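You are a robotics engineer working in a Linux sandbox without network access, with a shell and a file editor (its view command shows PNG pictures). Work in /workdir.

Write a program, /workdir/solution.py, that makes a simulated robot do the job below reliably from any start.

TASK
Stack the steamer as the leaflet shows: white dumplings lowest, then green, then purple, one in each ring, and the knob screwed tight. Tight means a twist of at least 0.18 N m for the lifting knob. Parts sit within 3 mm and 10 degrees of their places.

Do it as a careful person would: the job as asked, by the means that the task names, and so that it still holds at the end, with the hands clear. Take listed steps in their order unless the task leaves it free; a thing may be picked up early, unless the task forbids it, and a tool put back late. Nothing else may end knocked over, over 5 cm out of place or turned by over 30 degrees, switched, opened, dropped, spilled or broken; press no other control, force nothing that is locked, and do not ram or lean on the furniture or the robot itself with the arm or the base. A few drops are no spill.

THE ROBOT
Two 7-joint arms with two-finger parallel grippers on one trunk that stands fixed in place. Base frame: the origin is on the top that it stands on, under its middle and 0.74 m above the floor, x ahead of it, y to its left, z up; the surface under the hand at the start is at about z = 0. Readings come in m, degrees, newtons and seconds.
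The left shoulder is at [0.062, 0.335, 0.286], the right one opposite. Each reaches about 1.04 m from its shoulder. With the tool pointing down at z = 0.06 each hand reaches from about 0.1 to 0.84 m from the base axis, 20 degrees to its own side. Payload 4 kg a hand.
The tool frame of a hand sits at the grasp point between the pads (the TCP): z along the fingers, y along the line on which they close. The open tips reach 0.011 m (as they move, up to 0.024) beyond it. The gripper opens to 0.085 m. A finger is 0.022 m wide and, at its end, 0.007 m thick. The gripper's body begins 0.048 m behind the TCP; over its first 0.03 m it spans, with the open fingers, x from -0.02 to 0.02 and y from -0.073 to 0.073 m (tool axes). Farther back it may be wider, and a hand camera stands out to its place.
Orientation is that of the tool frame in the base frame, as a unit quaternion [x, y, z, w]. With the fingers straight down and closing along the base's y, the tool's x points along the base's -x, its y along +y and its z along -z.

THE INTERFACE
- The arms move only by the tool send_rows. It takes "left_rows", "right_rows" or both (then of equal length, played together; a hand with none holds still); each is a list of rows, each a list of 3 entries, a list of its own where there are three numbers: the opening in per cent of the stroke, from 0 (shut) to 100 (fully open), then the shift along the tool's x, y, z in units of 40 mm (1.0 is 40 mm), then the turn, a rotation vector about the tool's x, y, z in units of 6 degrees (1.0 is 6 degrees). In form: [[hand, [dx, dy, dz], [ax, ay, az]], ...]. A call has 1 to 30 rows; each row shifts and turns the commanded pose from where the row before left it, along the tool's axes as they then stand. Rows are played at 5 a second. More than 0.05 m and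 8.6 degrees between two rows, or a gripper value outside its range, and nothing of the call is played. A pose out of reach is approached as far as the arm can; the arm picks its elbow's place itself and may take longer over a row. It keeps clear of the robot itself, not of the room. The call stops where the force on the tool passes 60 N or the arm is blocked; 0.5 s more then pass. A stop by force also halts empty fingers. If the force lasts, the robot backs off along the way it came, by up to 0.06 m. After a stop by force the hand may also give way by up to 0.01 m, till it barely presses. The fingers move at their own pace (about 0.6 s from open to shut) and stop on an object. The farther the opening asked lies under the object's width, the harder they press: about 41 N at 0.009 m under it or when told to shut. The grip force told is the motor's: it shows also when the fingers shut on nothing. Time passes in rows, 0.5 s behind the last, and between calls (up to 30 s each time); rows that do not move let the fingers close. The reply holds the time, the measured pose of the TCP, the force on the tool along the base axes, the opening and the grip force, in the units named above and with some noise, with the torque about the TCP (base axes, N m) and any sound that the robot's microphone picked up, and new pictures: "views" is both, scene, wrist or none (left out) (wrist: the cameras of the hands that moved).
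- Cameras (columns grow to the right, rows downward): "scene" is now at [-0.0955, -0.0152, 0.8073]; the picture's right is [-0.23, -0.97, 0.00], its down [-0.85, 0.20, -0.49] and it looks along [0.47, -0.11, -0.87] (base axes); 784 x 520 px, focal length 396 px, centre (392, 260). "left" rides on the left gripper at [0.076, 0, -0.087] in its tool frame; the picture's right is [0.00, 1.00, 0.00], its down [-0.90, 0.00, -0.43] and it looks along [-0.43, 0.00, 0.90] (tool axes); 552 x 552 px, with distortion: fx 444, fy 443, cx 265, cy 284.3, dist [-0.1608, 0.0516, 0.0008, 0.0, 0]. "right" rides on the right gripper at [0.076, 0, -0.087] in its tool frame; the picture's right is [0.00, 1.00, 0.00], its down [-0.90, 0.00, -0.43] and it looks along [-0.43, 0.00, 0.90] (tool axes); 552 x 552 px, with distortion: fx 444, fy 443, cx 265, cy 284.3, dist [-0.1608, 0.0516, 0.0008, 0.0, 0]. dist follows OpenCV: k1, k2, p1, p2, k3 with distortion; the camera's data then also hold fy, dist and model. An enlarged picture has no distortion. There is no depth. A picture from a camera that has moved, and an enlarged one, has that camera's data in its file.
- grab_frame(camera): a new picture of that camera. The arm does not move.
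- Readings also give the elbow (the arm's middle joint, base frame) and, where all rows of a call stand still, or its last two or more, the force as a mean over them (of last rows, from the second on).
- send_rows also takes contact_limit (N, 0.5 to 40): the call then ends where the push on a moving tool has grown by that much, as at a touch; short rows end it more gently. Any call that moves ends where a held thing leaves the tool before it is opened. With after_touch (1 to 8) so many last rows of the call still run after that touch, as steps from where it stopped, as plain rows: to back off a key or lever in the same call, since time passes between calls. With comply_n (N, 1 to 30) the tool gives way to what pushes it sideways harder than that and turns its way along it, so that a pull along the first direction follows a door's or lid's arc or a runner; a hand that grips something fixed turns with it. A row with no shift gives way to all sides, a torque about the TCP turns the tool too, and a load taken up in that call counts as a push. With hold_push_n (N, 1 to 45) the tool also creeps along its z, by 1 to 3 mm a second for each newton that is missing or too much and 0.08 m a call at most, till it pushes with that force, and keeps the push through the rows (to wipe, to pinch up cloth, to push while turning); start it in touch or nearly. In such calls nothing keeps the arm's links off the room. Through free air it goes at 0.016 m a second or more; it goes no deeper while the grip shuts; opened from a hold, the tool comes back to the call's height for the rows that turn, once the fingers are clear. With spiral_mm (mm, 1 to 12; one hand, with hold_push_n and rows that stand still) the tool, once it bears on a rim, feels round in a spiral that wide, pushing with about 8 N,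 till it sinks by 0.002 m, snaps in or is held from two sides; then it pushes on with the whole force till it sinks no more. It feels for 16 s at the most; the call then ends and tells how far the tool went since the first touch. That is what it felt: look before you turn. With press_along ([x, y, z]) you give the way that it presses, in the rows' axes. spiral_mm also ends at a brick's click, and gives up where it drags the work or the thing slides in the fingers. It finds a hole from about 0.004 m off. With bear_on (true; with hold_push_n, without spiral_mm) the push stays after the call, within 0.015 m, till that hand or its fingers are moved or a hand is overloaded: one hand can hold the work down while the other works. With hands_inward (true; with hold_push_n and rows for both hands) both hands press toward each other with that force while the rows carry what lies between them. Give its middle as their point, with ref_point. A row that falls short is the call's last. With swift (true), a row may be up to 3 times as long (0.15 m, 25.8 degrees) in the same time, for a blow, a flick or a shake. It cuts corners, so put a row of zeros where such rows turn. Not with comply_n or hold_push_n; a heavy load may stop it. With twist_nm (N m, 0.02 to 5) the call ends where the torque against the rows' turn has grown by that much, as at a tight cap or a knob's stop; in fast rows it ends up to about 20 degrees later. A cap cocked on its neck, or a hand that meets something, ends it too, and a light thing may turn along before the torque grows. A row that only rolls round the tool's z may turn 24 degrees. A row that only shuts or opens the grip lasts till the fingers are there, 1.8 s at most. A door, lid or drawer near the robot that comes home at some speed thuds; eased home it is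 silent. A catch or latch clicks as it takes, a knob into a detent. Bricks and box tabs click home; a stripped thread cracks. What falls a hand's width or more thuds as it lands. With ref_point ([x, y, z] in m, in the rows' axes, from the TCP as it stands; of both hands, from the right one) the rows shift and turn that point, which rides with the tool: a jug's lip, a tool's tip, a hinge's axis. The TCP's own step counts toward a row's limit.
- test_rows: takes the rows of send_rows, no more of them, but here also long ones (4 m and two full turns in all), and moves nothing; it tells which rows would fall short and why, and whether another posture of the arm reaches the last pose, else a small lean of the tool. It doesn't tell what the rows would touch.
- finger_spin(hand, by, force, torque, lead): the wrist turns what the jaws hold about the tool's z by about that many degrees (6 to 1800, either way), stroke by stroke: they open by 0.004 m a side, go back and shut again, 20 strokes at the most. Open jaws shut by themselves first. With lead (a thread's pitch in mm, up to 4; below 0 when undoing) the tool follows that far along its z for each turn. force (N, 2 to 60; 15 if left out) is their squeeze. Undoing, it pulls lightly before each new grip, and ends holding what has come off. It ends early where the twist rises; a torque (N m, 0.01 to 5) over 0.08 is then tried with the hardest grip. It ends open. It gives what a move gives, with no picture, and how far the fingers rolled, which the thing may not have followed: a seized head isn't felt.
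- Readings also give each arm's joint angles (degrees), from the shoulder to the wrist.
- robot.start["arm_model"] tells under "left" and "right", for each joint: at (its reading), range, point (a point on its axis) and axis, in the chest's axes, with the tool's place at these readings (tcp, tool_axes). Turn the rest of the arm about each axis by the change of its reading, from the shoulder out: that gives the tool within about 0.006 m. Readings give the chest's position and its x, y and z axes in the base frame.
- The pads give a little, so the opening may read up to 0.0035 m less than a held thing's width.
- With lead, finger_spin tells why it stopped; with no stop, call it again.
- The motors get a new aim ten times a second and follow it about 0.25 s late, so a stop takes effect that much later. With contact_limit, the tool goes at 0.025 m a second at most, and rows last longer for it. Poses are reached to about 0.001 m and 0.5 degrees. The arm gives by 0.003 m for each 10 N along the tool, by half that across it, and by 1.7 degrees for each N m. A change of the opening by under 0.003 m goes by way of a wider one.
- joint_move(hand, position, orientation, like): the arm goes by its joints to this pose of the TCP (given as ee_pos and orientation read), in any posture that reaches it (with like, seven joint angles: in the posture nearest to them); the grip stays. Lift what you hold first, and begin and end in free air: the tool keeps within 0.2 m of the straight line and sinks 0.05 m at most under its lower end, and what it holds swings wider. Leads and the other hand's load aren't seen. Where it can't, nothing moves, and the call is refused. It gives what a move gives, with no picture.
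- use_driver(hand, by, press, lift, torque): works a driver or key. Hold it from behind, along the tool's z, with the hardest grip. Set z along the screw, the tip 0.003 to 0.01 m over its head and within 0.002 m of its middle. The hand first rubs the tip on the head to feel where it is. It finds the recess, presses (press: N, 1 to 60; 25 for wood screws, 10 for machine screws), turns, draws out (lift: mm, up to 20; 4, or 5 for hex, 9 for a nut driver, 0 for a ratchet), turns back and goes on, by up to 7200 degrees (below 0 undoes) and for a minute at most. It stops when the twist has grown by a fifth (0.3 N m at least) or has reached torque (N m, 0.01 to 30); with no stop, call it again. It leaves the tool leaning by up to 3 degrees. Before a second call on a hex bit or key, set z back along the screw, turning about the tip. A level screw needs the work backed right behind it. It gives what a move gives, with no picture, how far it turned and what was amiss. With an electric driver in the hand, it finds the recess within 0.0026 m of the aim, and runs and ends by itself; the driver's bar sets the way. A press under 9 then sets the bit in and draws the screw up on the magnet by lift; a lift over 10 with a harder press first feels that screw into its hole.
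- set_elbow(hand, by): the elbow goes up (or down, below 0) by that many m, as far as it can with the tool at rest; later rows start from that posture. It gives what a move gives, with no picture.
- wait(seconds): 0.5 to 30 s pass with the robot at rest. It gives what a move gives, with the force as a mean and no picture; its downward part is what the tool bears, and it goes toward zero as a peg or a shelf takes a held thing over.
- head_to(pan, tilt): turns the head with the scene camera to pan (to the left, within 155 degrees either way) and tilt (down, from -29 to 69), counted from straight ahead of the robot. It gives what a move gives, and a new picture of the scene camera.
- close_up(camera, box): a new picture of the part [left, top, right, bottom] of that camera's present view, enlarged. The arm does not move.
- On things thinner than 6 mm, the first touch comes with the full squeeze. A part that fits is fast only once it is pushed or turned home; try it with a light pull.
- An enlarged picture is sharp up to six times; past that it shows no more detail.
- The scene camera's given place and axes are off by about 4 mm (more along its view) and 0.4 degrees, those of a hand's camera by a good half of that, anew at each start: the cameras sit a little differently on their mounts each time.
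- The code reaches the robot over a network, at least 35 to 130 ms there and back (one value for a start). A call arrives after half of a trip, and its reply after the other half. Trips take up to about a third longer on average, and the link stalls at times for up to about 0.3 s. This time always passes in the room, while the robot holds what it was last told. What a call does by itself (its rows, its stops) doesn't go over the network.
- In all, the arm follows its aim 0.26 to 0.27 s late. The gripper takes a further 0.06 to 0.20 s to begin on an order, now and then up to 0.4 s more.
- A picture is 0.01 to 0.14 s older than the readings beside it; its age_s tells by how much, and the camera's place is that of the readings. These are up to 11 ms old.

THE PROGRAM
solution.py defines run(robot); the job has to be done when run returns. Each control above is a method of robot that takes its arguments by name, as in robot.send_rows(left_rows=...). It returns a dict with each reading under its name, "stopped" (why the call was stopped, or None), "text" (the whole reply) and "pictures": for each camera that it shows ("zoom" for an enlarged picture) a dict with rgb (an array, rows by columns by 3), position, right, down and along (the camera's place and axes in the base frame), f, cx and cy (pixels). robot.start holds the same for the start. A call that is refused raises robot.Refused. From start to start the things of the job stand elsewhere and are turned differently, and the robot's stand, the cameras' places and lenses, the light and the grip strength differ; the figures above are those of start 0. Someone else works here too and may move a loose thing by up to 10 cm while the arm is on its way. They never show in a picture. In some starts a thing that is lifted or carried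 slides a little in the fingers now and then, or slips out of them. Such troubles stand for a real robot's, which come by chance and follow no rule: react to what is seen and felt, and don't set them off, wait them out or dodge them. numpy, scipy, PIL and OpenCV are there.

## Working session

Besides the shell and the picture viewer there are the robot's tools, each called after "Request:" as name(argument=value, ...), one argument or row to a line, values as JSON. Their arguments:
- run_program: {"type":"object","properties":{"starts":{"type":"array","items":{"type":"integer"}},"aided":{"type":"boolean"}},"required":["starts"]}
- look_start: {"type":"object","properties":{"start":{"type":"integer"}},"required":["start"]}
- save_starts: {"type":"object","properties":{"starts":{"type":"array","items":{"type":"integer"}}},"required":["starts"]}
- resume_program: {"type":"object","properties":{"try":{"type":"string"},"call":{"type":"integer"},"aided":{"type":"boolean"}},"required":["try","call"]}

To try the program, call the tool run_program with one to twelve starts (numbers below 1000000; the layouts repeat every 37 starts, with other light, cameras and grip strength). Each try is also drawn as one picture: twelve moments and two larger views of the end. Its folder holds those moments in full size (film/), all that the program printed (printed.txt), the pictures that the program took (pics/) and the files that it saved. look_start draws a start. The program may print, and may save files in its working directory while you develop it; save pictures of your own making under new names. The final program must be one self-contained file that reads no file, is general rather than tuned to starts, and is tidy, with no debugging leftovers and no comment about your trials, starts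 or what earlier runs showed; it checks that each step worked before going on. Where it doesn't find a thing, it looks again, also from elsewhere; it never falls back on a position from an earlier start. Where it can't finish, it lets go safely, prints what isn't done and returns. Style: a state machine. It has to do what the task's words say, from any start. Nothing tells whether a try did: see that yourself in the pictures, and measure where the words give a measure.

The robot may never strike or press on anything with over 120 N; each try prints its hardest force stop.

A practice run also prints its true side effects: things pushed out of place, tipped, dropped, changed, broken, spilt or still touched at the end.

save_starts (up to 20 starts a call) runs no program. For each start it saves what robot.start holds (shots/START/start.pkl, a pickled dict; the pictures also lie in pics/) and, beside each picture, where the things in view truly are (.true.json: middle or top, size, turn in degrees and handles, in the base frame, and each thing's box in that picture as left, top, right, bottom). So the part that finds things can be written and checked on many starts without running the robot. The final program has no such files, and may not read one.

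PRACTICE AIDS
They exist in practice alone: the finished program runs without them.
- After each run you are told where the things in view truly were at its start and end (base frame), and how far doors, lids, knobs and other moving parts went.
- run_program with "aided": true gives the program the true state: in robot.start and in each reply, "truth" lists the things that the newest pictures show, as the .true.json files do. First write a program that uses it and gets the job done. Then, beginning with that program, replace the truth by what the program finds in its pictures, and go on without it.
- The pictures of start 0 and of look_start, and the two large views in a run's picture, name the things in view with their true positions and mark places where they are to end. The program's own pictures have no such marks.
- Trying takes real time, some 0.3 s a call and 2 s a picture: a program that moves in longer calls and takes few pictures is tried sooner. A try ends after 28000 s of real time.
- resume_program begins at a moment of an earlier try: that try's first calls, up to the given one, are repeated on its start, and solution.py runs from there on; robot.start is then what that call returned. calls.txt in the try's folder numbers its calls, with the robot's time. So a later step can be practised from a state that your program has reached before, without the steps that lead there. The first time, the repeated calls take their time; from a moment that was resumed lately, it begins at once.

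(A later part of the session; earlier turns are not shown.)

```bash
cd /workdir && cat src/4_arm.py src/5_plan.py
```

```text
# ---------------------------------------------------------------- the arms

STROKE = 0.085
PAD_HALF_WIDTH = 0.011
CAMERA_PLACE = np.array([0.0757, 0.0, -0.0873])
CAMERA_LEAN = 25.5          # at this tilt a hand's camera looks straight down


def tool_axes(poses):
    """The tool's axes, as columns, for (..., 5) poses."""
    ahead, tilt = heading(poses[..., 3]), np.radians(poses[..., 4:5])
    x = np.cos(tilt) * ahead + np.sin(tilt) * UP
    z = np.sin(tilt) * ahead - np.cos(tilt) * UP
    return np.stack([x, np.cross(z, x), z], -1)


def pose_of(position, axes):
    return np.array([*position, bearing(np.cross(UP, axes[:, 1])),
                     np.degrees(np.arctan2(axes[2, 0], -axes[2, 2]))])


def pose_with(point_in_tool, point, azimuth, tilt):
    """The poses at that azimuth and tilt that bring a point of the tool to `point`."""
    azimuth, tilt = np.broadcast_arrays(azimuth, tilt)
    poses = np.zeros((*azimuth.shape, 5))
    poses[..., 3], poses[..., 4] = azimuth, tilt
    poses[..., :3] = point - (tool_axes(poses) @ point_in_tool[..., None])[..., 0]
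    return poses


def shifted(poses, shift):
    poses = np.array(poses, float)
    poses[..., :3] += shift
    return poses


def at_height(poses, height):
    poses = np.array(poses, float)
    poses[..., 2] = height
    return poses


def tip_reach(opening):
    """How far the fingertips stand beyond the TCP at this opening."""
    return 0.0243 - 0.057 + np.sqrt(0.057 ** 2 - (opening / 2 - 0.006) ** 2)


def hand_spheres(opening):
    """The hand as spheres (x, y, z, radius) in the tool's axes; the fingers come first."""
    inner, tip = opening / 2 / MM, tip_reach(opening) / MM
    finger = [(x, inner + 3.5, tip - 3.5, 3.7) for x in (-7.5, 0, 7.5)]
    finger += [(x, inner + 7, tip - back, 7.5) for x in (-4.5, 4.5) for back in (12, 22, 32)]
    links = [(x, y, z, r) for x in (-7, 7) for y, z, r in
             ((inner + 12, tip - 42, 12), (inner + 21, tip - 52, 12), (inner / 2 + 37, -52, 13),
              (inner / 4 + 48, -70, 13), (48, -86, 13), (inner / 2 + 15, -48, 12))]
    links += [(0, 20, -68, 22), (0, 22, -92, 23), (55, 26, -149, 25)]
    middle = [(0, 0, -112, 41), (-40, 0, -93, 16), (-40, 0, -109, 16), (82, 0, -98, 21),
              (55, 0, -116, 16), (55, 0, -149, 24), (0, 0, -150, 45), (0, 0, -195, 46),
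              (0, 0, -245, 48), (0, 0, -305, 57)]
    mirrored = [(x, side * y, z, r) for x, y, z, r in finger + links for side in (-1, 1)]
    return np.array(mirrored + middle) * MM


FINGER_SPHERES = 18


def placed_spheres(spheres, position, axes):
    centres = position[..., None, :] + spheres[:, :3] @ np.swapaxes(axes, -1, -2)
    return np.concatenate([centres, np.broadcast_to(spheres[:, 3:], (*centres.shape[:-1], 1))], -1)


def chain(start, end, radii):
    """Spheres of these radii, evenly spaced between two points."""
    share = np.linspace(0, 1, len(radii))[:, None]
    centres = start[..., None, :] * (1 - share) + end[..., None, :] * share
    return np.concatenate([centres, np.broadcast_to(np.array(radii)[:, None], (*centres.shape[:-1], 1))], -1)


# The trunk: its foot, the bracket on it, the pole and the head.
TRUNK = np.vstack([
    [(0, 0, 0, 0.054), (0, 0, 0.025, 0.054), (0, 0, 0.062, 0.044), (-0.12, 0, 0.82, 0.09)],
    *(chain(np.array([-0.02, y, 0.095]), np.array([0.056, y, 0.095]), [0.016] * 5) for y in (-0.013, 0.013)),
    chain(np.array([-0.01, 0, 0.11]), np.array([-0.16, 0, 0.74]), [0.022] * 24)])


class Arm:
    """The kinematics of one arm, for many postures at once.  Joint angles are in radians."""

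    UPPER_SPHERES = 9

    def __init__(self, start, name):
        model = start["arm_model"][name]
        origin, chest = np.array(start["chest position"]), np.array(start["chest axes"])
        self.name = name
        self.zero, self.limits = np.radians(model["at"]), np.radians(model["range"])
        self.points = origin + np.array(model["point"]) @ chest
        self.axes = np.array(model["axis"]) @ chest
        self.axes /= np.linalg.norm(self.axes, axis=1)[:, None]
        self.cross = np.cross(np.eye(3)[None], self.axes[:, None])
        self.tcp = origin + np.array(model["tcp"]) @ chest
        self.tool = Rotation.from_matrix((np.array(model["tool_axes"]) @ chest).T).as_matrix()
        self.foot = self.points[0] * [1, 1, 0]
        self.pillar = chain(self.foot, self.foot + self.points[1, 2] * UP, [0.05] * 8 + [0.056, 0.06, 0.06])

    def forward(self, joints):
        """The TCP, the tool's axes, and each joint's point and axis."""
        turn, shift = np.broadcast_to(np.eye(3), (len(joints), 3, 3)), np.zeros((len(joints), 3))
        points, axes = [], []
        for point, axis, cross, angle in zip(self.points, self.axes, self.cross, (joints - self.zero).T):
            points.append(turn @ point + shift)
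            axes.append(turn @ axis)
            turn = turn @ (np.eye(3) + np.sin(angle)[:, None, None] * cross
                           + (1 - np.cos(angle))[:, None, None] * (cross @ cross))
            shift = points[-1] - turn @ point
        return turn @ self.tcp + shift, turn @ self.tool, np.stack(points, 1), np.stack(axes, 1)

    def follow(self, joints, poses):
        """The postures (n, m, 7) in which the arm passes through (n, m, 5) poses with the least
        motion of its joints, their joint points, and whether each way is reached throughout."""
        postures, places, reached = [], [], np.ones(len(joints), bool)
        for pose in np.swapaxes(poses, 0, 1):
            goal = tool_axes(pose)
            for rounds_left in (2, 1, 0):
                tcp, tool, points, axes = self.forward(joints)
                turn = np.cross(np.swapaxes(tool, 1, 2), np.swapaxes(goal, 1, 2)).sum(1) / 2
                error = np.hstack([pose[:, :3] - tcp, 0.3 * turn])
                jacobian = np.concatenate([np.cross(axes, tcp[:, None] - points), 0.3 * axes], 2)
                square = np.swapaxes(jacobian, 1, 2) @ jacobian + 2e-5 * np.eye(6)
                step = (jacobian @ np.linalg.solve(square, error[..., None]))[..., 0]
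                joints = joints + step / np.maximum(np.abs(step).max(1) / 0.5, 1)[:, None]
            reached &= np.linalg.norm(error, axis=1) < 0.003
            postures.append(joints)
            places.append(points)
        return np.stack(postures, 1), np.stack(places, 1), reached

    def margin(self, joints):
        """How far the nearest joint is from the end of its range, in degrees.

        The last of the elbow's range gives little reach, and counts for less.
        """
        down = (joints - self.limits[:, 0]) * [1, 1, 1, 0.4, 1, 1, 1]
        return np.degrees(np.minimum(down, self.limits[:, 1] - joints).min(-1))

    def link_spheres(self, points):
        """The upper arm (first) and the forearm as spheres."""
        upper = chain(points[..., 1, :], points[..., 3, :], [0.056] * 8 + [0.064])
        fore = chain(points[..., 3, :], points[..., 5, :], [0.05] * 7)[..., 1:-1, :]
        return np.concatenate([upper, fore], -2)

    def spheres(self, joints, opening):
        """The whole arm in one posture, without its pillar."""
        tcp, tool, points, _ = self.forward(joints[None])
        return np.vstack([placed_spheres(hand_spheres(opening), tcp[0], tool[0]), self.link_spheres(points[0])])

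    def rest_posture(self, outward):
        """The arm folded high above its pillar, turned outward by that many degrees."""
        swing = outward * np.sign(self.foot[1]) * np.sign(self.axes[0, 2])
        return np.radians([swing, -20, 0, 96, 0, 104, 0])

    def ready_posture(self):
        """The arm high and leaning forward, so that reaching out need not spin its shoulder round."""
        return self.rest_posture(-10) + np.radians([0, 32, 0, -18, 0, -14, 0])

    def pose_at(self, joints):
        return pose_of(*(part[0] for part in self.forward(joints[None])[:2]))


# ---------------------------------------------------------------- the planner

TRAVEL_HEIGHT = 0.25        # of the TCP, clear of the rod
OVER_ROD = ROD_TOP + 0.025  # of a carried part's base
AZIMUTHS = np.arange(0.0, 360.0, 15.0)


@dataclass
class Obstacles:
    balls: np.ndarray = ()      # x, y, z, radius
    drums: np.ndarray = ()      # x, y, radius, bottom, top
    boxes: list = ()

    def gap(self, spheres):
        """The least distance from each set of (n, ..., 4) spheres to any obstacle."""
        flat = spheres.reshape(-1, 4).astype(np.float32)
        gap = np.ones(len(flat), np.float32)
        low, high = flat[:, :3].min(0) - 0.12, flat[:, :3].max(0) + 0.12
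        x, y, z = np.ascontiguousarray(flat[:, :3].T)
        for *centre, radius in np.asarray(self.balls, np.float32):
            if (centre > low - radius).all() and (centre < high + radius).all():
                distance = np.sqrt((x - centre[0]) ** 2 + (y - centre[1]) ** 2 + (z - centre[2]) ** 2)
                np.minimum(gap, distance - radius, out=gap)
        for cx, cy, radius, bottom, top in np.asarray(self.drums, np.float32):
            out, over = np.hypot(x - cx, y - cy) - radius, np.maximum(z - top, bottom - z)
            distance = np.hypot(np.maximum(out, 0), np.maximum(over, 0)) + np.minimum(np.maximum(out, over), 0)
            np.minimum(gap, distance, out=gap)
        for box in self.boxes:
            np.minimum(gap, box.distance(flat[:, :3]), out=gap)
        return (gap - flat[:, 3]).reshape(len(spheres), -1).min(1)


def shortfall(gap, least, wanted):
    """What a gap costs: nothing from `wanted` up, 1 at `least`, and no way below that."""
    return np.where(gap < least, np.inf, np.maximum((wanted - gap) / (wanted - least), 0) ** 2)


@dataclass
class Leg:
    """A stretch of a route, for each of n candidates.

    `near` ones are slow and may pass close.  `parts` stands in for the planner's own.
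    """

    poses: np.ndarray
    opening: float
    near: bool
    load: np.ndarray = field(default_factory=lambda: np.zeros((0, 4)))
    parts: Obstacles = None


@dataclass
class Route:
    cost: float
    legs: list              # each leg's poses, as (m, 5)
    joints: np.ndarray      # the posture at its end
    choice: int             # which goal it leads to


def straight(start, end, steps):
    share = np.linspace(0, 1, steps + 1)[1:, None]
    return start[..., None, :] * (1 - share) + end[..., None, :] * share


def swung(start, end, steps, pivot):
    """Like `straight`, but round the upright line through `pivot`."""
    poses = straight(start, end, steps)
    polar = [np.stack([bearing(pose[:, :3] - pivot), apart(pose, pivot)], -1) for pose in (start, end)]
    angle, radius = np.moveaxis(straight(*polar, steps), -1, 0)
    poses[..., :2] = (pivot + radius[..., None] * heading(angle))[..., :2]
    return poses


def route_length(start, poses):
    """The way through (..., m, 5) poses from `start`, in full rows, as it adds up."""
    steps = np.diff(poses, axis=-2, prepend=np.broadcast_to(start, poses[..., :1, :].shape))
    return np.cumsum(np.maximum(np.linalg.norm(steps[..., :3], axis=-1) / 0.04,
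                                np.linalg.norm(steps[..., 3:], axis=-1) / 8), -1)


class Planner:
    """Finds clear routes for one arm among things that stand still."""

    def __init__(self, arm, room, parts, robot):
        self.arm = arm
        self.parts = parts
        self.rims = Obstacles(boxes=room.rims())
        self.fixed = Obstacles(balls=robot, boxes=room.furniture())
        self.pillar = Obstacles(balls=arm.pillar)

    def hand_cost(self, leg, rows):
        poses = leg.poses[rows]
        spheres = placed_spheres(np.vstack([hand_spheres(leg.opening), leg.load]),
                                 poses[..., :3], tool_axes(poses))
        fixed = np.minimum(self.fixed.gap(spheres), self.pillar.gap(spheres))
        parts = (leg.parts or self.parts).gap(spheres)
        if not leg.near:
            return 3 * shortfall(fixed, 0.012, 0.05) + 3 * shortfall(parts, 0.012, 0.035)
        body = spheres[..., FINGER_SPHERES:len(spheres[0, 0]) - len(leg.load), :]
        over_table = (body[..., 2] - body[..., 3]).min((1, 2))
        return (6 * shortfall(fixed, 0.003, 0.035) + 8 * shortfall(parts, 0.0, 0.012)
                + 8 * shortfall(self.rims.gap(spheres[:, -2:]), -0.002, 0.006)
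                + shortfall(over_table, 0.012, 0.02))

    def arm_gap(self, points):
        links = self.arm.link_spheres(points)
        moving, fore = links[..., 1:, :], links[..., Arm.UPPER_SPHERES:, :]
        return np.minimum.reduce([self.fixed.gap(moving), self.parts.gap(moving), self.pillar.gap(fore)])

    def arm_cost(self, poses, points, least):
        upper = self.arm.link_spheres(points)[..., 1:Arm.UPPER_SPHERES, :]
        hand = placed_spheres(hand_spheres(0.06)[FINGER_SPHERES::2], poses[..., :3], tool_axes(poses))
        own = (np.linalg.norm(hand[..., :, None, :3] - upper[..., None, :, :3], axis=-1)
               - hand[..., :, None, 3] - upper[..., None, :, 3]).min((1, 2, 3))
        return 6 * shortfall(self.arm_gap(points), least, 0.05) + 3 * shortfall(own, 0.01, 0.04)

    def routes(self, joints, start, goals, heights, opening, then=lambda goals: [],
               load=np.zeros((0, 4)), extra=0.0, keep=1):
        """The best clear routes from `start` to one of the `goals`, at most one to each goal.

        A route rises to one of `heights` if it starts lower, crosses, comes down on the goal, and
        goes on by the legs that `then` makes from the goals.  `extra` is each goal's own cost.
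        """
        tail = then(goals)
        everyone = np.arange(len(goals))
        own_cost = extra + sum((self.hand_cost(leg, everyone) for leg in tail), np.zeros(len(goals)))
        choice, turn, height, curved = (np.array(column) for column in zip(*product(
            everyone, (-360, 0, 360), heights, (False, True))))
        ends = goals[choice]
        ends[:, 3] = start[3] + wrap(ends[:, 3] - start[3]) + turn
        usable = np.isfinite(own_cost[choice]) & (np.abs(ends[:, 3] - start[3]) < 340)
        choice, ends, height, curved = choice[usable], ends[usable], height[usable], curved[usable]
        if not len(choice):
            return []

        starts = np.tile(start, (len(ends), 1))
        up, over = (at_height(poses, np.maximum(height, poses[:, 2])) for poses in (starts, ends))
        crossing = np.where(curved[:, None, None], swung(up, over, 18, self.arm.foot), straight(up, over, 18))
        head = [Leg(straight(starts, up, 4), opening, True), Leg(crossing, opening, False, load),
                Leg(straight(over, ends, 4), opening, True)]
        legs = head + then(ends)
        poses = np.concatenate([leg.poses for leg in legs], 1)

        postures, points, reached = self.arm.follow(np.tile(joints, (len(ends), 1)), poses)
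        least = min(6, self.arm.margin(joints) - 1)
        cost = (own_cost[choice] + 0.03 * route_length(start, poses)[:, -1] + np.where(reached, 0, np.inf)
                + 4 * shortfall(self.arm.margin(postures).min(1), least, 22))

        # A hand or arm that is already too close to something must still be able to leave.
        least = min(0.012, self.arm_gap(self.arm.forward(joints[None])[2])[0] - 0.003)
        stuck = np.isinf(self.hand_cost(Leg(start[None, None], opening, True), [0])[0])
        found, order = {}, np.argsort(cost)
        order = order[np.isfinite(cost[order])]
        for first in range(0, len(order), 12):
            rows = order[first:first + 12]
            if len(found) >= keep and sorted(r.cost for r in found.values())[keep - 1] < cost[rows[0]] + 0.3:
                break
            total = cost[rows] + self.arm_cost(poses[rows], points[rows], least)
            total += sum(self.hand_cost(leg, rows) for leg in head[int(stuck):])
            for row, value in zip(rows, total):
                if value < (found[choice[row]].cost if choice[row] in found else np.inf):
                    found[choice[row]] = Route(value, [leg.poses[row] for leg in legs],
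                                               postures[row, -1], choice[row])
        return sorted(found.values(), key=lambda route: route.cost)[:keep]


@dataclass
class Hold:
    """How a part lies in a hand: its base in the tool's axes, the tilt of the hand at which it is
    upright, and how far the hand's azimuth is ahead of its yaw."""

    kind: Kind
    base: np.ndarray
    tilt: float
    turn: float = 0.0

    def poses(self, place, azimuth):
        """The hand's poses that stand the part on `place`."""
        return pose_with(self.base, place, azimuth, self.tilt)

    def place(self, pose):
        return pose[:3] + tool_axes(pose) @ self.base

    def load(self):
        up = tool_axes(np.array([0, 0, 0, 0, self.tilt])).T
        if self.kind is not PLATE:
            return np.array([[*(self.base + 0.014 * up @ UP), 0.018]])
        rim = (0.064 * heading(np.arange(0, 360, 20)) + 0.008 * UP) @ up.T
        return np.column_stack([self.base + rim, np.full(len(rim), 0.009)])


def usual_hold(kind, tilt, turn=0.0):
    """The hold with the pads' low corner just over the part's base and its middle well between them."""
    side = 1 if tilt <= 0 else -1
    corner = np.array([side * PAD_HALF_WIDTH, 0, tip_reach(kind.width)])
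    past_middle = side * PAD_HALF_WIDTH * (1 - abs(tilt) / 50) + (0.003 if kind is PLATE else 0)
    axes = tool_axes(np.array([0, 0, 0, 0, tilt]))
    return Hold(kind, corner - np.array([past_middle, 0, kind.foot]) @ axes, tilt, turn)


def hover_over(grips):
    """Where the hand looks at a part before it goes down to these grip poses."""
    return shifted(grips, 0.045 * UP - 0.05 * tool_axes(grips)[..., 2])


def descent(kind, hovers):
    """The legs from the hover poses down to the grip, and the shutting of the fingers."""
    grips = shifted(hovers, 0.05 * tool_axes(hovers)[..., 2] - 0.045 * UP)
    above = shifted(grips, 0.03 * UP)
    return [Leg(straight(hovers, above, 2), kind.gap, True), Leg(straight(above, grips, 3), kind.gap, True),
            Leg(grips[:, None], kind.width, True)]


def withdrawal(poses):
    """Where the hand goes after letting go: up, or back from the rod if it leans towards it."""
    back = np.where(poses[..., 4:5] > 30, 0.06, 0.0)
    return shifted(poses, (0.065 - back / 2) * UP - back * heading(poses[..., 3]))


def looking_at(point, azimuth, tilt, distance):
    """The poses from which a hand's camera has `point` in the middle of its picture."""
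    return pose_with(sight_line(distance)[-1, :3], point, azimuth, tilt)


def sight_line(distance):
    """Small spheres along a hand camera's line of sight, in the tool's axes."""
    along = np.array([-np.sin(np.radians(CAMERA_LEAN)), 0, np.cos(np.radians(CAMERA_LEAN))])
    return chain(CAMERA_PLACE + 0.1 * along, CAMERA_PLACE + distance * along, [0.012] * 12)
```

```bash
cd /workdir && cat src/6_body.py src/7_bench.py
```

```text
# ---------------------------------------------------------------- the robot

class Slipped(Exception):
    """The held part has left the fingers."""


class Hindered(Exception):
    """A move ended short of its goal."""


class Hand:
    """One arm with its gripper and camera, and the pose that it was last told to take."""

    def __init__(self, body, name):
        self.body = body
        self.name = name
        self.arm = Arm(body.robot.start, name)
        self.opening = STROKE
        self.rest = self.arm.rest_posture(0)
        self.parked = False
        self.calibrated = False
        self.aim_at(*self.frame)

    def reading(self, what):
        return np.array(self.body.readings[f"{self.name}_{what}"])

    @property
    def frame(self):
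        return self.reading("ee_pos"), Rotation.from_quat(self.reading("orientation")).as_matrix()

    @property
    def pose(self):
        return pose_of(*self.frame)

    @property
    def joints(self):
        return np.radians(self.reading("joint angles"))

    def spheres(self):
        points = self.arm.forward(self.joints[None])[2][0]
        return np.vstack([placed_spheres(hand_spheres(float(self.reading("opening"))), *self.frame),
                          self.arm.link_spheres(points)])

    def aim_at(self, position, axes):
        self.aim_position, self.aim_axes = np.array(position), axes

    def correct_aim(self):
        """Draw the remembered pose towards the measured one, which scatters round the true one."""
        position, axes = self.frame
        turn = Rotation.from_matrix(axes @ self.aim_axes.T).as_rotvec()
        if np.linalg.norm(position - self.aim_position) > 0.005 or np.linalg.norm(turn) > 0.025:
            self.aim_at(position, axes)
        else:
            self.aim_at(self.aim_position + 0.4 * (position - self.aim_position),
                        Rotation.from_rotvec(0.2 * turn).as_matrix() @ self.aim_axes)

    def sampled(self, legs, speed):
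        """The poses, one for each row, that lead along the legs and ease in and out of each."""
        start, result = pose_of(self.aim_position, self.aim_axes), []
        for leg in legs:
            leg = np.array(leg, float).reshape(-1, 5)
            leg[:, 3] -= 360 * np.round((leg[0, 3] - start[3]) / 360)
            way = np.append(0, route_length(start, leg))
            if way[-1] < 0.02 and len(legs) > 1:
                continue
            full_rows = way[-1] * 0.2 / speed
            shares = np.ones(int(np.ceil(full_rows + 1)) if full_rows > 0.5 else 1)
            shares[[0, -1]] = 0.5
            stops = np.cumsum(shares) / shares.sum() * way[-1]
            result.extend(np.column_stack([np.interp(stops, way, column) for column in np.vstack([start, leg]).T]))
            start = leg[-1]
        return result

    def rows_through(self, poses):
        position, axes, rows = self.aim_position, self.aim_axes, []
        for pose in poses:
            goal = tool_axes(pose)
            turn = Rotation.from_matrix(axes.T @ goal).as_rotvec(degrees=True)
            rows.append([100 * self.opening / STROKE, ((pose[:3] - position) @ axes / 0.04).tolist(),
                         (turn / 6).tolist()])
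            position, axes = pose[:3], goal
        return rows

    def send(self, rows, **options):
        reply = self.body.call("send_rows", **{f"{self.name}_rows": rows}, **options)
        self.parked = False
        return reply["stopped"] or ("out of reach" if "out of reach" in reply["text"] else None)

    def move(self, *legs, speed=0.2, touch=None):
        """Go along the legs.  With `touch` (N), stop at a contact and return whether there was one."""
        poses = self.sampled(legs, speed)
        options = {} if touch is None else {"contact_limit": touch}
        for first in range(0, len(poses), 30):
            part = poses[first:first + 30]
            stopped = self.send(self.rows_through(part), **options)
            if stopped:
                self.aim_at(*self.frame)
                if "left the tool" in stopped:
                    raise Slipped
                if touch is None or "as much as was asked" not in stopped:
                    raise Hindered(stopped)
                return True
            self.aim_at(part[-1][:3], tool_axes(part[-1]))
            self.correct_aim()
        return False

    def settle(self, pose, within=0.0006):
        """Go to a pose nearby, and again while the hand is off to the side."""
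        for _ in range(4):
            self.move(pose, speed=0.08)
            if apart(self.pose, pose) < within:
                break

    def feel_down(self, pose, force, beyond=0.003):
        """Lower the hand to a little under a pose, slowly at the end.

        Returns how far over that pose it met something, or None.
        """
        near = shifted(pose, 0.005 * UP)
        touched = self.aim_position[2] > near[2] + 0.001 and self.move(near, speed=0.025, touch=force)
        touched = touched or self.move(shifted(pose, -beyond * UP), speed=0.007, touch=force)
        over = self.pose[2] - pose[2]
        return over if touched or over > 0.0025 - beyond else None

    def in_reach(self, *legs):
        """Whether the robot itself expects to get through these legs."""
        poses = self.sampled(legs, 0.2)
        poses = poses[(len(poses) - 1) % (1 + len(poses) // 30)::1 + len(poses) // 30]
        return not poses or "fall short" not in self.body.call(
            "test_rows", **{f"{self.name}_rows": self.rows_through(poses)})["text"]

    def grip(self, opening):
        """Set the fingers, and return how far apart they end."""
        self.opening = opening
        self.send(self.still_rows(1))
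        return float(self.reading("opening"))

    def still_rows(self, count, turn=0.0):
        return [[100 * self.opening / STROKE, [0, 0, 0], [0, 0, turn / count / 6]]] * count

    def roll(self, angle, step, **options):
        """Turn about the tool's z, by at most `step` a row.  Returns whether the twist ended it."""
        stopped = self.send(self.still_rows(max(int(np.ceil(abs(angle) / step)), 1), angle), **options)
        self.aim_at(*self.frame)
        if stopped in (None, "out of reach"):
            return False
        if "torque grew" not in stopped:
            raise Hindered(stopped)
        return True

    def feel_round(self, force, width):
        """Push down, feeling round in a spiral till the held part sinks."""
        self.send(self.still_rows(1), hold_push_n=force, spiral_mm=width / MM,
                  press_along=(-UP @ self.aim_axes).tolist())
        self.aim_at(*self.frame)

    def room_to_roll(self):
        """How far the joints let the tool turn clockwise and anticlockwise, after a move."""
        return np.abs(self.body.readings.get(f"{self.name} joints allow a turn about the tool's z of", (150, 150)))

    def swing_to(self, joints):
        tcp, tool = (part[0] for part in self.arm.forward(joints[None])[:2])
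        reply = self.body.call("joint_move", hand=self.name, position=tcp.tolist(),
                               orientation=Rotation.from_matrix(tool).as_quat().tolist(),
                               like=np.degrees(joints).tolist())
        self.parked = False
        self.aim_at(tcp, tool)
        self.correct_aim()
        if reply["stopped"]:
            raise Hindered(reply["stopped"])


class Body:
    """The robot: its newest readings, its hands, and what is known of its cameras."""

    def __init__(self, robot):
        self.robot = robot
        self.readings = robot.start
        self.hands = [Hand(self, name) for name in HANDS]
        self.mounts = {camera: np.zeros(6) for camera in ("scene", *HANDS)}
        self.tints = {camera: np.zeros(3) for camera in ("scene", *HANDS)}

    def call(self, control, **arguments):
        reply = getattr(self.robot, control)(**arguments)
        if "left_ee_pos" in reply:
            self.readings = reply
        return reply

    def other(self, hand):
        return self.hands[1 - self.hands.index(hand)]

    def spheres(self):
        return np.vstack([TRUNK, *(part for hand in self.hands for part in (hand.arm.pillar, hand.spheres()))])

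    def view(self, camera, picture, blinds=(), robot=None):
        return View(picture, self.mounts[camera], self.tints[camera],
                    self.spheres() if robot is None else robot, blinds)

    def look(self, hand, blinds=()):
        """A new view from a hand.  Its camera's place is reckoned from the TCP, by which the hand is led."""
        picture = self.call("grab_frame", camera=hand.name)["pictures"][hand.name]
        position, axes = hand.frame
        return self.view(hand.name, {**picture, "position": position + axes @ CAMERA_PLACE}, blinds)

    def turn_head(self, pan, tilt, blinds=()):
        return self.view("scene", self.call("head_to", pan=pan, tilt=tilt)["pictures"]["scene"], blinds)

    def enlarge(self, camera, view, points):
        """An enlarged view of the part of `view` that holds these points, or `view` if they are outside."""
        pixels = view.project(points)
        half = np.max(np.ptp(pixels, axis=0) / view.size) * view.size / 2
        half = np.clip(half, view.size / 12, view.size / 2 - 1)
        middle = (pixels.min(0) + pixels.max(0)) / 2
        if (middle < 0).any() or (middle > view.size).any():
            return view
        middle = np.clip(middle, half, view.size - half)
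        box = [int(round(edge)) for edge in (*(middle - half), *(middle + half))]
        picture = self.call("close_up", camera=camera, box=box)["pictures"]["zoom"]
        return self.view(camera, {**picture, "position": view.picture["position"]}, view.blinds)


# ---------------------------------------------------------------- what is known of the table

SEEN = 0.45                 # the share of a part's outline that has to fit where it is expected
RING_SLACK = 0.0025         # how far a dumpling may be seen from the middle of its ring


def circle_round(centre, radius):
    return centre + radius * heading(np.arange(0.0, 360.0, 15.0))


def seat_height(kind, tier):
    """The height of a part's base in the finished stack."""
    plate = COLLAR_TOP + tier * TIER
    return plate + (PLATE_SKIN if kind in DUMPLINGS else HUB_HEIGHT if kind is SLEEVE else 0.0)


class Bench:
    """The room, the stand, the parts that are stacked on it and those that still lie about."""

    def __init__(self, room):
        self.room = room
        self.stand = None
        self.stacked = []
        self.loose = []

    def of_kind(self, kind):
        """The loose parts of a kind, without those that the fingers keep missing."""
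        return [thing for thing in self.loose if thing.kind is kind and thing.misses < 3]

    def still_loose(self, kind):
        return kind.count - sum(thing.kind is kind for thing in self.stacked)

    def steps_left(self):
        return [(kind, tier) for number, (kind, tier) in enumerate(STEPS)
                if sum(later is kind for later, _ in STEPS[number:]) <= self.still_loose(kind)]

    @property
    def tiers(self):
        return PLATE.count - self.still_loose(PLATE)

    @property
    def top_plate(self):
        return next((thing for thing in reversed(self.stacked) if thing.kind is PLATE), None)

    def rings(self):
        plate = self.top_plate
        return plate.at + RING_CIRCLE * heading(plate.yaw + np.arange(0, 360, 90)) + PLATE_SKIN * UP

    def top_dumplings(self):
        return [thing for thing in self.stacked
                if thing.kind in DUMPLINGS and thing.at[2] > self.top_plate.at[2]]

    def free_rings(self):
        return np.array([ring for ring in self.rings()
                         if all(apart(ring, thing.at) > 0.02 for thing in self.top_dumplings())])

    def floor(self, point):
        """The height of whatever a part at this place stands on."""
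        if self.stand is not None and apart(point, self.stand.at) < PLATE.radius:
            return STAND.height if self.top_plate is None else self.top_plate.at[2] + PLATE_SKIN
        return self.room.floor(point)

    def top_plate_seen(self, fit):
        """Carry the stack along to where its top plate is seen."""
        plate = self.top_plate
        middle, turn = plate.at * [1, 1, 0], wrap(fit.yaw - plate.yaw, 90)
        for thing in (self.stand, *self.stacked):
            thing.at = fit.at * [1, 1, 0] + about_z(turn) @ (thing.at - middle)
            thing.yaw += turn
        self.stand.at = plate.at * [1, 1, 0]

    def read_top_tier(self, view):
        """List what a view from above shows on the top plate; a dumpling off its ring counts as loose."""
        tier = self.tiers - 1
        kind, level, rings = DUMPLINGS[tier], self.top_plate.at[2], self.rings()
        self.stacked = [thing for thing in self.stacked if thing.at[2] <= level]
        self.loose = [thing for thing in self.loose if apart(thing.at, self.stand.at) > PLATE.radius]
        between = rings.mean(0) + (rings - rings.mean(0)) @ about_z(45).T
        seen = []
        for base, fit, _ in sorted((fit_outline(view, kind, start, span=0.02) for start in (*rings, *between)),
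                                   key=lambda entry: -entry[1]):
            if fit > SEEN and all(apart(base, other) > 1.5 * kind.radius for other in seen):
                seen.append(base)
                (self.stacked if apart(base, rings).min() < RING_SLACK else self.loose).append(Thing(kind, base))
        rod, fit, _ = fit_outline(view, ROD_END, self.stand.at, span=0.003)
        if fit > 0.7 and apart(rod, self.stand.at) < 0.0025:
            self.stand.at = rod
        sleeve = Thing(SLEEVE, self.stand.at + seat_height(SLEEVE, tier) * UP)
        knob, fit, _ = fit_outline(view, KNOB, self.stand.at + KNOB_LOOSE * UP)
        if fit > SEEN and apart(knob, self.stand.at) < 0.004:
            self.stacked += [sleeve, Thing(KNOB, knob)]
        elif fit_outline(view, SLEEVE, sleeve.at, span=0.003)[1] > 0.6:
            self.stacked.append(sleeve)

    def blinds(self, stack=True):
        """The leaflet, whose print looks like parts, and the stack, whose parts are not loose."""
        blinds = [self.room.leaflet.face()]
        if stack and self.stand is not None:
            top = STAND.height if self.top_plate is None else self.top_plate.at[2] + PLATE_SKIN
            rim = circle_round(self.stand.at, STAND.radius + 0.002)
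            blinds.append(np.vstack([rim, rim + top * UP]))
            rod = circle_round(self.stand.at, 0.008)
            blinds.append(np.vstack([rod, rod + ROD_TOP * UP]))
            for thing in self.stacked[-5:]:
                if thing.kind is not PLATE:
                    rim = circle_round(thing.at, thing.kind.radius + 0.002)
                    blinds.append(np.vstack([rim, rim + thing.kind.height * UP]))
        return blinds

    def obstacles(self, without=None, rod=True):
        balls, drums = [], []
        if self.stand is not None:
            top = STAND.height if self.top_plate is None else self.top_plate.at[2] - 0.002
            drums += [(*self.stand.at[:2], STAND.radius, 0, top), (*self.stand.at[:2], 0.012, 0, COLLAR_TOP - 0.004)]
            drums += [(*self.stand.at[:2], 0.0057, 0, ROD_TOP)] if rod else []
        for thing in self.loose + (self.top_dumplings() if self.top_plate else []):
            x, y, z = thing.at
            if thing is without:
                continue
            if thing.kind in DUMPLINGS:
                balls.append((x, y, z + 0.0105, 0.02))
            elif thing.kind is PLATE:
                drums += [(x, y, PLATE.radius, 0, z + 0.006), (x, y, 0.011, 0, z + HUB_HEIGHT)]
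            else:
                drums.append((x, y, thing.kind.radius, 0, z + thing.kind.height))
        return Obstacles(balls, drums)

    def take_in(self, view, centre, half_size, sure=True):
        """Bring the small loose parts up to date from a view.  Returns those that it shows.

        Only a `sure` view moves known parts and drops those whose places it shows empty.
        """
        shown = []
        for kind in SMALL:
            known = [thing for thing in self.loose if thing.kind is kind]
            for thing in known if sure else []:
                if view.sample(view.clear, circle_round(thing.at + 0.015 * UP, kind.radius)).mean() > 0.4:
                    base, fit, *_ = fit_small(view, kind, thing.at)
                    if fit > SEEN and colour_shares(view, kind, base)[0] > (0.3 if fit > 0.55 else 0.5):
                        thing.at = np.append(base[:2], self.floor(base))
                        shown.append(thing)
            for base in find_small(view, self, kind, centre, half_size):
                if (any(apart(base, plate.at) < PLATE.radius for plate in self.of_kind(PLATE))
                        or Obstacles(view.robot).gap(np.append(base, 0.0)[None])[0] < 0.005):
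                    continue
                same = min((thing for thing in known if apart(thing.at, base) < 0.02),
                           key=lambda thing: apart(thing.at, base), default=None)
                if same is None:
                    same = Thing(kind, base)
                    self.loose.append(same)
                if same not in shown:
                    same.at = base if sure else same.at
                    shown.append(same)
            for thing in known if sure else []:
                rim = circle_round(thing.at + 0.015 * UP, kind.radius + 0.01)
                if thing not in shown and view.sample(view.clear, rim).mean() > 0.9:
                    if colour_shares(view, kind, thing.at)[0] < 0.3:
                        self.loose.remove(thing)
        return shown

    def free_spots(self, kind):
        """Places in the middle of the table with room round them, best first."""
        middle = np.array([0.3, self.stand.at[1] / 2, 0.0])
        spots = level_grid(middle, 0.25, 0.02).reshape(-1, 3)
        probes = np.column_stack([spots + 0.002 * UP, np.full(len(spots), kind.radius)])[:, None]
        room = np.minimum.reduce([
            self.obstacles().gap(probes), Obstacles(boxes=self.room.rims()).gap(probes) + 0.025,
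            Obstacles(balls=TRUNK, boxes=self.room.furniture()).gap(probes) - 0.04])
        order = np.argsort(apart(spots, middle) - 4 * np.minimum(room, 0.06))
        chosen = []
        for spot in spots[order[room[order] > 0.032]]:
            if len(chosen) < 6 and all(apart(spot, other) > 0.05 for other in chosen):
                chosen.append(spot + self.room.floor(spot) * UP)
        return np.array(chosen)
```

```bash
cd /workdir && sed -n 1,400p src/8_job.py
```

```text
# ---------------------------------------------------------------- the job

GOOD_COST = 4.5             # a route that costs less is taken without looking further
REST_COST = 2.5             # of going by way of the rest posture
ASIDE_COST = 11.0           # of first moving a part to a free spot
TIGHT_NM = 0.32             # the twist that the wrist has to read, well over the 0.18 N m asked
BEAR_DOWN_N = 20            # keeps the free stand from turning with the knob
SETTLING = 0.0009           # a dumpling ends this far beyond its aim, seen from the hand


class State(Enum):
    LOOK_ROUND = auto()
    FIND_STAND = auto()
    CALIBRATE = auto()
    MEASURE_ROD = auto()
    TAKE_STOCK = auto()
    SEARCH = auto()
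    CHOOSE = auto()
    APPROACH = auto()
    GRASP = auto()
    CARRY = auto()
    SET_IN_RING = auto()
    THREAD_ON = auto()
    SET_KNOB = auto()
    SCREW_TIGHT = auto()
    PUT_ASIDE = auto()
    INSPECT = auto()
    RECOVER = auto()
    GIVE_UP = auto()
    FINISH = auto()


class CannotFinish(Exception):
    """The job cannot go on; the argument says why."""


@dataclass
class Pick:
    """A plan to fetch one part: `aside` if it first has to be moved to a better place."""

    cost: float
    hand: Hand
    thing: Thing
    route: Route
    from_rest: bool
    aside: bool


class Job:
    """The state machine.  Each state is the method of its name and returns the next state."""

    def __init__(self, robot):
        self.body = Body(robot)
        self.bench = None
        self.survey = []        # the scene views taken with both arms at rest
        self.landmarks = {}     # for each disc: the scene picture and the pixel that show its middle
        self.measured = set()   # the discs that a calibrated hand has seen
        self.tries = {}
        self.refused = []       # grips that did not work out
        self.pick = None
        self.hold = None
        self.goal = None        # the pose that stands the held part in its place
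        self.hint = None        # where a missing part was last
        self.tight = False
        self.reason = ""

    def run(self, state=State.LOOK_ROUND):
        while state is not None:
            try:
                state = getattr(self, state.name.lower())()
            except (Slipped, Hindered, self.body.robot.Refused) as trouble:
                self.reason = str(trouble) or "a part slipped"
                state = State.RECOVER
            except CannotFinish as trouble:
                self.reason, state = str(trouble), State.GIVE_UP

    def attempt(self, what, most):
        """Count a try at something within the present step, and give up after `most` of them."""
        key = what, len(self.bench.stacked) if self.bench else 0
        self.tries[key] = self.tries.get(key, 0) + 1
        if self.tries[key] > most:
            raise CannotFinish(f"could not {what}")
        return self.tries[key]

    @property
    def step(self):
        return self.bench.steps_left()[0]

    @property
    def hand(self):
        return self.pick.hand

    # -- moving an empty hand

    def planner(self, hand, without=None, other_at_rest=True):
        other = self.body.other(hand)
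        spheres = other.arm.spheres(other.rest, STROKE) if other_at_rest else other.spheres()
        return Planner(hand.arm, self.bench.room, self.bench.obstacles(without),
                       np.vstack([TRUNK, other.arm.pillar, spheres]))

    def park(self, hand):
        if hand.parked:
            return
        planner = self.planner(hand, other_at_rest=False)
        routes = planner.routes(hand.joints, hand.pose, hand.arm.pose_at(hand.rest)[None],
                                (TRAVEL_HEIGHT, 0.35), hand.opening)
        if routes and hand.in_reach(*routes[0].legs):
            hand.move(*routes[0].legs)
        else:
            ways = [at_height(hand.pose, max(hand.pose[2], 0.33)) * [1, 1, 1, 1, lean] for lean in (1, 0.5, 0)]
            hand.move(next((way for way in ways if hand.in_reach(way)), ways[-1]))
        if np.degrees(np.abs(hand.joints - hand.rest).max()) > 12:
            hand.swing_to(hand.rest)
        hand.parked = True

    def park_both(self):
        for hand in sorted(self.body.hands, key=lambda hand: -abs(hand.pose[1])):
            self.park(hand)

    def starts(self, hand):
        """Where a hand's next route may begin, as (from rest, joints, pose)."""
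        ready = hand.arm.ready_posture()
        return ([] if hand.parked else [(False, hand.joints, hand.pose)]) + [(True, ready, hand.arm.pose_at(ready))]

    def go_and_look(self, hands, goals, sight=np.zeros((0, 4)), extra=0.0):
        """Take the best of these hands to the best of the goals.  Returns that hand, or None."""
        for _ in range(5):
            options = []
            for hand in hands:
                for from_rest, joints, pose in self.starts(hand):
                    routes = self.planner(hand).routes(
                        joints, pose, goals, (0.0, TRAVEL_HEIGHT, 0.33), STROKE,
                        lambda ends: [Leg(ends[:, None], STROKE, True, sight)], extra=extra + self.refusals(goals))
                    detour = REST_COST * (from_rest and not hand.parked)
                    options += [(route.cost + detour, hand, from_rest, route) for route in routes]
                    if routes and routes[0].cost < GOOD_COST:
                        break
            if not options:
                break
            _, hand, from_rest, route = min(options, key=lambda option: option[0])
            self.set_out(hand, from_rest, STROKE)
            if hand.in_reach(*route.legs[:3]):
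                hand.move(*route.legs[:3])
                return hand
            self.refused.append(goals[route.choice])
        return None

    def set_out(self, hand, from_rest, opening):
        self.park(self.body.other(hand))
        if from_rest:
            self.park(hand)
            hand.swing_to(hand.arm.ready_posture())
        hand.opening = opening

    def ready_hands(self, place):
        """The hands with a calibrated camera, the handiest for that place first."""
        return sorted((hand for hand in self.body.hands if hand.calibrated),
                      key=lambda hand: apart(hand.arm.foot, place) + 0.15 * hand.parked)

    # -- getting to know the room

    def look_round(self):
        """Find the room's bounds, fold both arms away and photograph the table."""
        body = self.body
        views = [body.turn_head(pan, 62) for pan in (-22, 22)]
        ahead = level_grid(np.array([0.35, 0.0, 0.0]), 0.35, 0.005).reshape(-1, 3)
        body.tints["scene"] = wood_tint(views[0], ahead)
        self.bench = Bench(TableMap([body.view("scene", view.picture) for view in views]).room())
        furniture = Obstacles(boxes=self.bench.room.furniture())
        for hand in body.hands:
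            postures = [hand.arm.rest_posture(outward) for outward in (30, 20, 10, 0, -10)]
            hand.rest = max(postures, key=lambda joints: min(
                furniture.gap(hand.arm.spheres(joints, STROKE)[None, :-13])[0], 0.05))
        self.park_both()
        table = level_grid(np.array([0.25, 0.0, 0.0]), 0.7, 0.005).reshape(-1, 3)
        for hand in body.hands:
            body.tints[hand.name] = wood_tint(body.look(hand), table[self.bench.room.on_table(table)])
        return State.FIND_STAND

    def scene_views(self, sway=0):
        """The whole table through the scene camera: each half, and that half enlarged."""
        room, views = self.bench.room, []
        for pan, edge in ((-22, room.right), (22, room.left)):
            view = self.body.turn_head(pan + sway, 62, self.bench.blinds())
            half = np.array([(x, y, 0.015) for x in (0.04, room.back - 0.08) for y in (-0.06 * np.sign(edge), edge)])
            views += [self.body.enlarge("scene", view, half), view]
        return views

    def find_stand(self):
        """Tell the plates from the stand's foot by their steam holes."""
        bench = self.bench
        again = self.attempt("find the stand and a plate", 5)
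        self.park_both()
        bench.stand, bench.loose, self.landmarks, self.measured = None, [], {}, set()
        self.survey = self.scene_views(sway=(0, -15, 12, -7, 6)[again - 1])
        bare = []
        for middle in TableMap(self.survey).discs(bench.room):
            middle[2] = bench.room.floor(middle)
            view = self.body.enlarge("scene", self.survey[-1], circle_round(middle, 0.09))
            plate = find_plate(view, middle, 0.02)
            if plate:
                thing = Thing(PLATE, plate.at, plate.yaw)
                bench.loose.append(thing)
            else:
                base, fit, _ = fit_outline(view, STAND, middle * [1, 1, 0], span=0.02)
                thing = Thing(STAND, base)
                bare.append((fit, thing))
            self.landmarks[thing] = view.picture, view.project(thing.at[None])
        if not bare or not bench.loose or (len(bare) > 1 and again < 3):
            return State.FIND_STAND
        bench.stand = max(bare, key=lambda entry: entry[0])[1]
        return State.CALIBRATE

    def calibrate(self):
        """Find how a hand's camera sits on its mount, from several views of one plate."""
        body, bench = self.body, self.bench
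        again = self.attempt("calibrate a hand's camera", 5)
        plates = [Thing(PLATE, bench.top_plate.at)] if bench.top_plate else bench.of_kind(PLATE)
        hands = [hand for hand in body.hands if not (hand.calibrated and bench.top_plate)]
        hand, plate = min(product(hands, plates), key=lambda pair: abs(apart(pair[0].arm.foot, pair[1].at) - 0.42))
        sightings, azimuths = [], []
        for tilt in (CAMERA_LEAN, 50, 0, 35, 12):
            same = np.array([sum(abs(wrap(azimuth - used)) < 50 for used in azimuths) for azimuth in AZIMUTHS])
            goals = looking_at(plate.at, AZIMUTHS, tilt, 0.24 + 0.03 * (again % 3))
            if not self.go_and_look([hand], goals, extra=np.where(same, np.inf, 0.0)):
                continue
            view = body.look(hand)
            fit = find_plate(view, plate.at, 0.11, free=True, least=40)
            if fit and all(apart(fit.at, earlier.at) < 0.015 for _, earlier in sightings):
                sightings.append((view, fit))
                azimuths.append(hand.pose[3])
                plate.at = np.append(fit.at[:2], plate.at[2])
            if len(sightings) == 3:
                break
        if len(sightings) < 2:
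            return State.CALIBRATE if bench.top_plate else State.FIND_STAND
        mount, miss = calibrate_mount(sightings, plate.at[2])
        if miss > 3.5:
            return State.CALIBRATE
        body.mounts[hand.name], hand.calibrated = mount, True
        if bench.top_plate:
            return State.INSPECT
        for thing, (view, _) in product(plates, reversed(sightings)):
            fit = find_plate(body.view(hand.name, view.picture), thing.at, 0.025)
            if fit:
                thing.at, thing.yaw = fit.at, thing.yaw + wrap(fit.yaw - thing.yaw, 90)
                self.measured.add(thing)
        return State.MEASURE_ROD

    def look_down_on_rod(self):
        """A view of the stand from straight over it, and the hand that took it."""
        stand = self.bench.stand
        goals = looking_at(stand.at + ROD_TOP * UP, AZIMUTHS, CAMERA_LEAN, 0.15)
        hand = self.go_and_look(self.ready_hands(stand.at), goals)
        if hand is None:
            raise CannotFinish("could not get a hand over the stand")
        return self.body.look(hand, self.bench.blinds(stack=False)), hand

    def measure_rod(self):
        """Find the bare rod's place by the stand's foot, and its yaw by its square section."""
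        stand = self.bench.stand
        self.attempt("find the rod", 6)
        view, hand = self.look_down_on_rod()
        base, fit, _ = fit_outline(view, STAND, stand.at, span=0.03)
        if fit < 0.5:
            discs = [disc for disc in TableMap([view]).discs(self.bench.room)
                     if apart(disc, stand.at) < 0.13 and not find_plate(view, disc, 0.02)]
            if not discs:
                return State.FIND_STAND
            stand.at = discs[0]
            return State.MEASURE_ROD
        stand.at = base
        if apart(view.position, base) > 0.02:
            return State.MEASURE_ROD
        hand.move(shifted(hand.pose, (base - view.position) * [1, 1, 0]), speed=0.08)
        top = circle_round(base + ROD_SHOULDER * UP, 0.015)
        middle, yaw, clearness = fit_rod(self.body.enlarge(hand.name, self.body.look(hand), top), base)
        if clearness < 0.35 or apart(middle, base) > 0.002:
            return State.MEASURE_ROD
        stand.at, stand.yaw = middle, yaw
        self.measured.add(stand)
        return State.TAKE_STOCK if self.landmarks else State.CHOOSE

    def take_stock(self):
        """Align the scene camera with what the hand has measured, and list the parts."""
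        body, bench = self.body, self.bench
        body.mounts["scene"] = align_mount([(*mark, thing.at) for thing, mark in self.landmarks.items()
                                            if thing in self.measured])
        for thing, (picture, pixel) in self.landmarks.items():
            if thing not in self.measured:
                thing.at = body.view("scene", picture).on_plane(pixel, thing.at)[0]
        self.landmarks = {}
        bench.room = TableMap([body.view("scene", view.picture, robot=view.robot) for view in self.survey]).room()
        for view in self.survey[::2]:
            bench.take_in(body.view("scene", view.picture, bench.blinds(), view.robot),
                          np.array([0.35, 0.0, 0.0]), 0.85, sure=False)
        return State.CHOOSE

    def search(self):
        """Look for the parts of the next kind: with the head, then with a hand where the head cannot see."""
        body, bench = self.body, self.bench
        kind = self.step[0]
        again = self.attempt(f"find a {kind.name}", 5)
        if again == 4:
            bench.loose = [thing for thing in bench.loose if thing.kind is not kind]
        cells = level_grid(np.array([0.35, 0.0, 0.015]), 0.85, 0.02).reshape(-1, 3)
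        solid = Obstacles(np.vstack([TRUNK, *(hand.arm.pillar for hand in body.hands)]),
                          [(*bench.stand.at[:2], STAND.radius, 0, 1)], bench.room.furniture())
        cells = cells[bench.room.on_table(cells)]
        cells = cells[solid.gap(np.column_stack([cells, np.zeros(len(cells))])[:, None]) > 0.01]

        def examine(camera, view, centre, half_size):
            if kind is PLATE:
                self.spot_plates(camera, view)
            bench.take_in(view, centre, half_size, sure=camera != "scene")
            around = np.stack([cells + 0.02 * heading(angle) for angle in (0, 90, 180, 270)])
            return cells[view.sample(view.clear, around).min(0) < 0.5]

        if again % 2:
            for view in self.scene_views()[::2]:
                cells = examine("scene", view, np.array([0.35, 0.0, 0.0]), 0.85)
        hint = bench.stand.at if self.hint is None else self.hint
        for _ in range(10):
            if len(bench.of_kind(kind)) >= (1 if again == 1 else bench.still_loose(kind)) or not len(cells):
                break
            crowd = (apart(cells[:, None], cells[None]) < 0.12).sum(1)
            spot = cells[np.argmax(np.minimum(crowd, 40) / 40 - 2 * apart(cells, hint))]
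            azimuth, tilt = (np.ravel(part) for part in np.meshgrid(AZIMUTHS[::2], (CAMERA_LEAN, 0, 50)))
            hand = self.go_and_look(self.ready_hands(spot), looking_at(spot, azimuth, tilt, 0.38),
                                    sight_line(0.33), extra=np.abs(tilt - CAMERA_LEAN) / 25)
            cells = cells[apart(cells, spot) > 0.04]
            if hand:
                cells = examine(hand.name, body.look(hand, bench.blinds()), spot, 0.3)
        return State.CHOOSE

    def spot_plates(self, camera, view):
        bench = self.bench
        for middle in TableMap([view]).discs(bench.room):
            if all(apart(middle, thing.at) > 0.1 for thing in (bench.stand, *bench.of_kind(PLATE))):
                middle[2] = bench.room.floor(middle)
                bench.loose.append(Thing(PLATE, middle))

    # -- fetching a part

    def choose(self):
        """Settle which part comes next, and which hand fetches it in what way."""
        bench = self.bench
        if not bench.steps_left():
            return State.FINISH if self.tight else State.SCREW_TIGHT
        if bench.top_plate and not all(hand.calibrated for hand in self.body.hands):
            return State.CALIBRATE
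        kind = self.step[0]
        things = sorted(bench.of_kind(kind), key=lambda thing: apart(thing.at, bench.stand.at))
        if not things:
            return State.SEARCH
        self.attempt(f"put on the next {kind.name}", 16)
        picks = []
        for aside, thing, hand, start in ((aside, thing, hand, start) for aside in (False, True) for thing in things
                                          for hand in self.ready_hands(thing.at) for start in self.starts(hand)):
            if any(pick.cost < GOOD_COST + ASIDE_COST * aside for pick in picks):
                break
            picks += self.plan_pick(hand, thing, start, aside)
        if not picks:
            self.attempt(f"find a clear way to a {kind.name}", 2)
            bench.loose = [thing for thing in bench.loose if thing not in things]
            return State.SEARCH
        self.pick = min(picks, key=lambda pick: pick.cost)
        return State.APPROACH

    def plan_pick(self, hand, thing, start, aside):
        """The best way (as a list of one, or of none) to grip a part so that it can also be delivered."""
        kind = thing.kind
        azimuths = thing.yaw + np.add.outer(np.arange(45, 360, 90), (-12, 0, 12)).ravel() if kind is PLATE else AZIMUTHS
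        tilts = (0, -20, 20, -40, 45) if aside else kind.tilts
        grips = np.vstack([usual_hold(kind, tilt).poses(thing.at, azimuths) for tilt in tilts])
        extra = 0.02 * np.abs(grips[:, 4] - tilts[0])
        if kind is PLATE:
            extra += 0.05 * np.abs(wrap(grips[:, 3] - thing.yaw - 45, 90))
        extra += self.refusals(grips) + 3 * thing.misses
        from_rest, joints, pose = start
        planner = self.planner(hand, without=thing)
        best = []
        for route in planner.routes(joints, pose, hover_over(grips), (0.0, TRAVEL_HEIGHT), kind.gap,
                                    lambda hovers: descent(kind, hovers), extra=extra, keep=8):
            if best and best[0].cost < route.cost + 2:
                break
            grip = route.legs[-1][-1]
            hold = usual_hold(kind, grip[4], grip[3] - thing.yaw)
            carry = self.plan_carry(planner, route.joints, grip, hold, aside)
            cost = (route.cost + REST_COST * (from_rest and not hand.parked) + ASIDE_COST * aside
                    + (carry.cost if carry else np.inf))
            if cost < (best[0].cost if best else np.inf):
                best = [Pick(cost, hand, thing, route, from_rest, aside)]
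        return best

    def plan_carry(self, planner, joints, pose, hold, aside):
        """The best route for a held part to just over its place, or None."""
        bench, kind = self.bench, hold.kind
        lift = pose[2] - hold.place(pose)[2]
```

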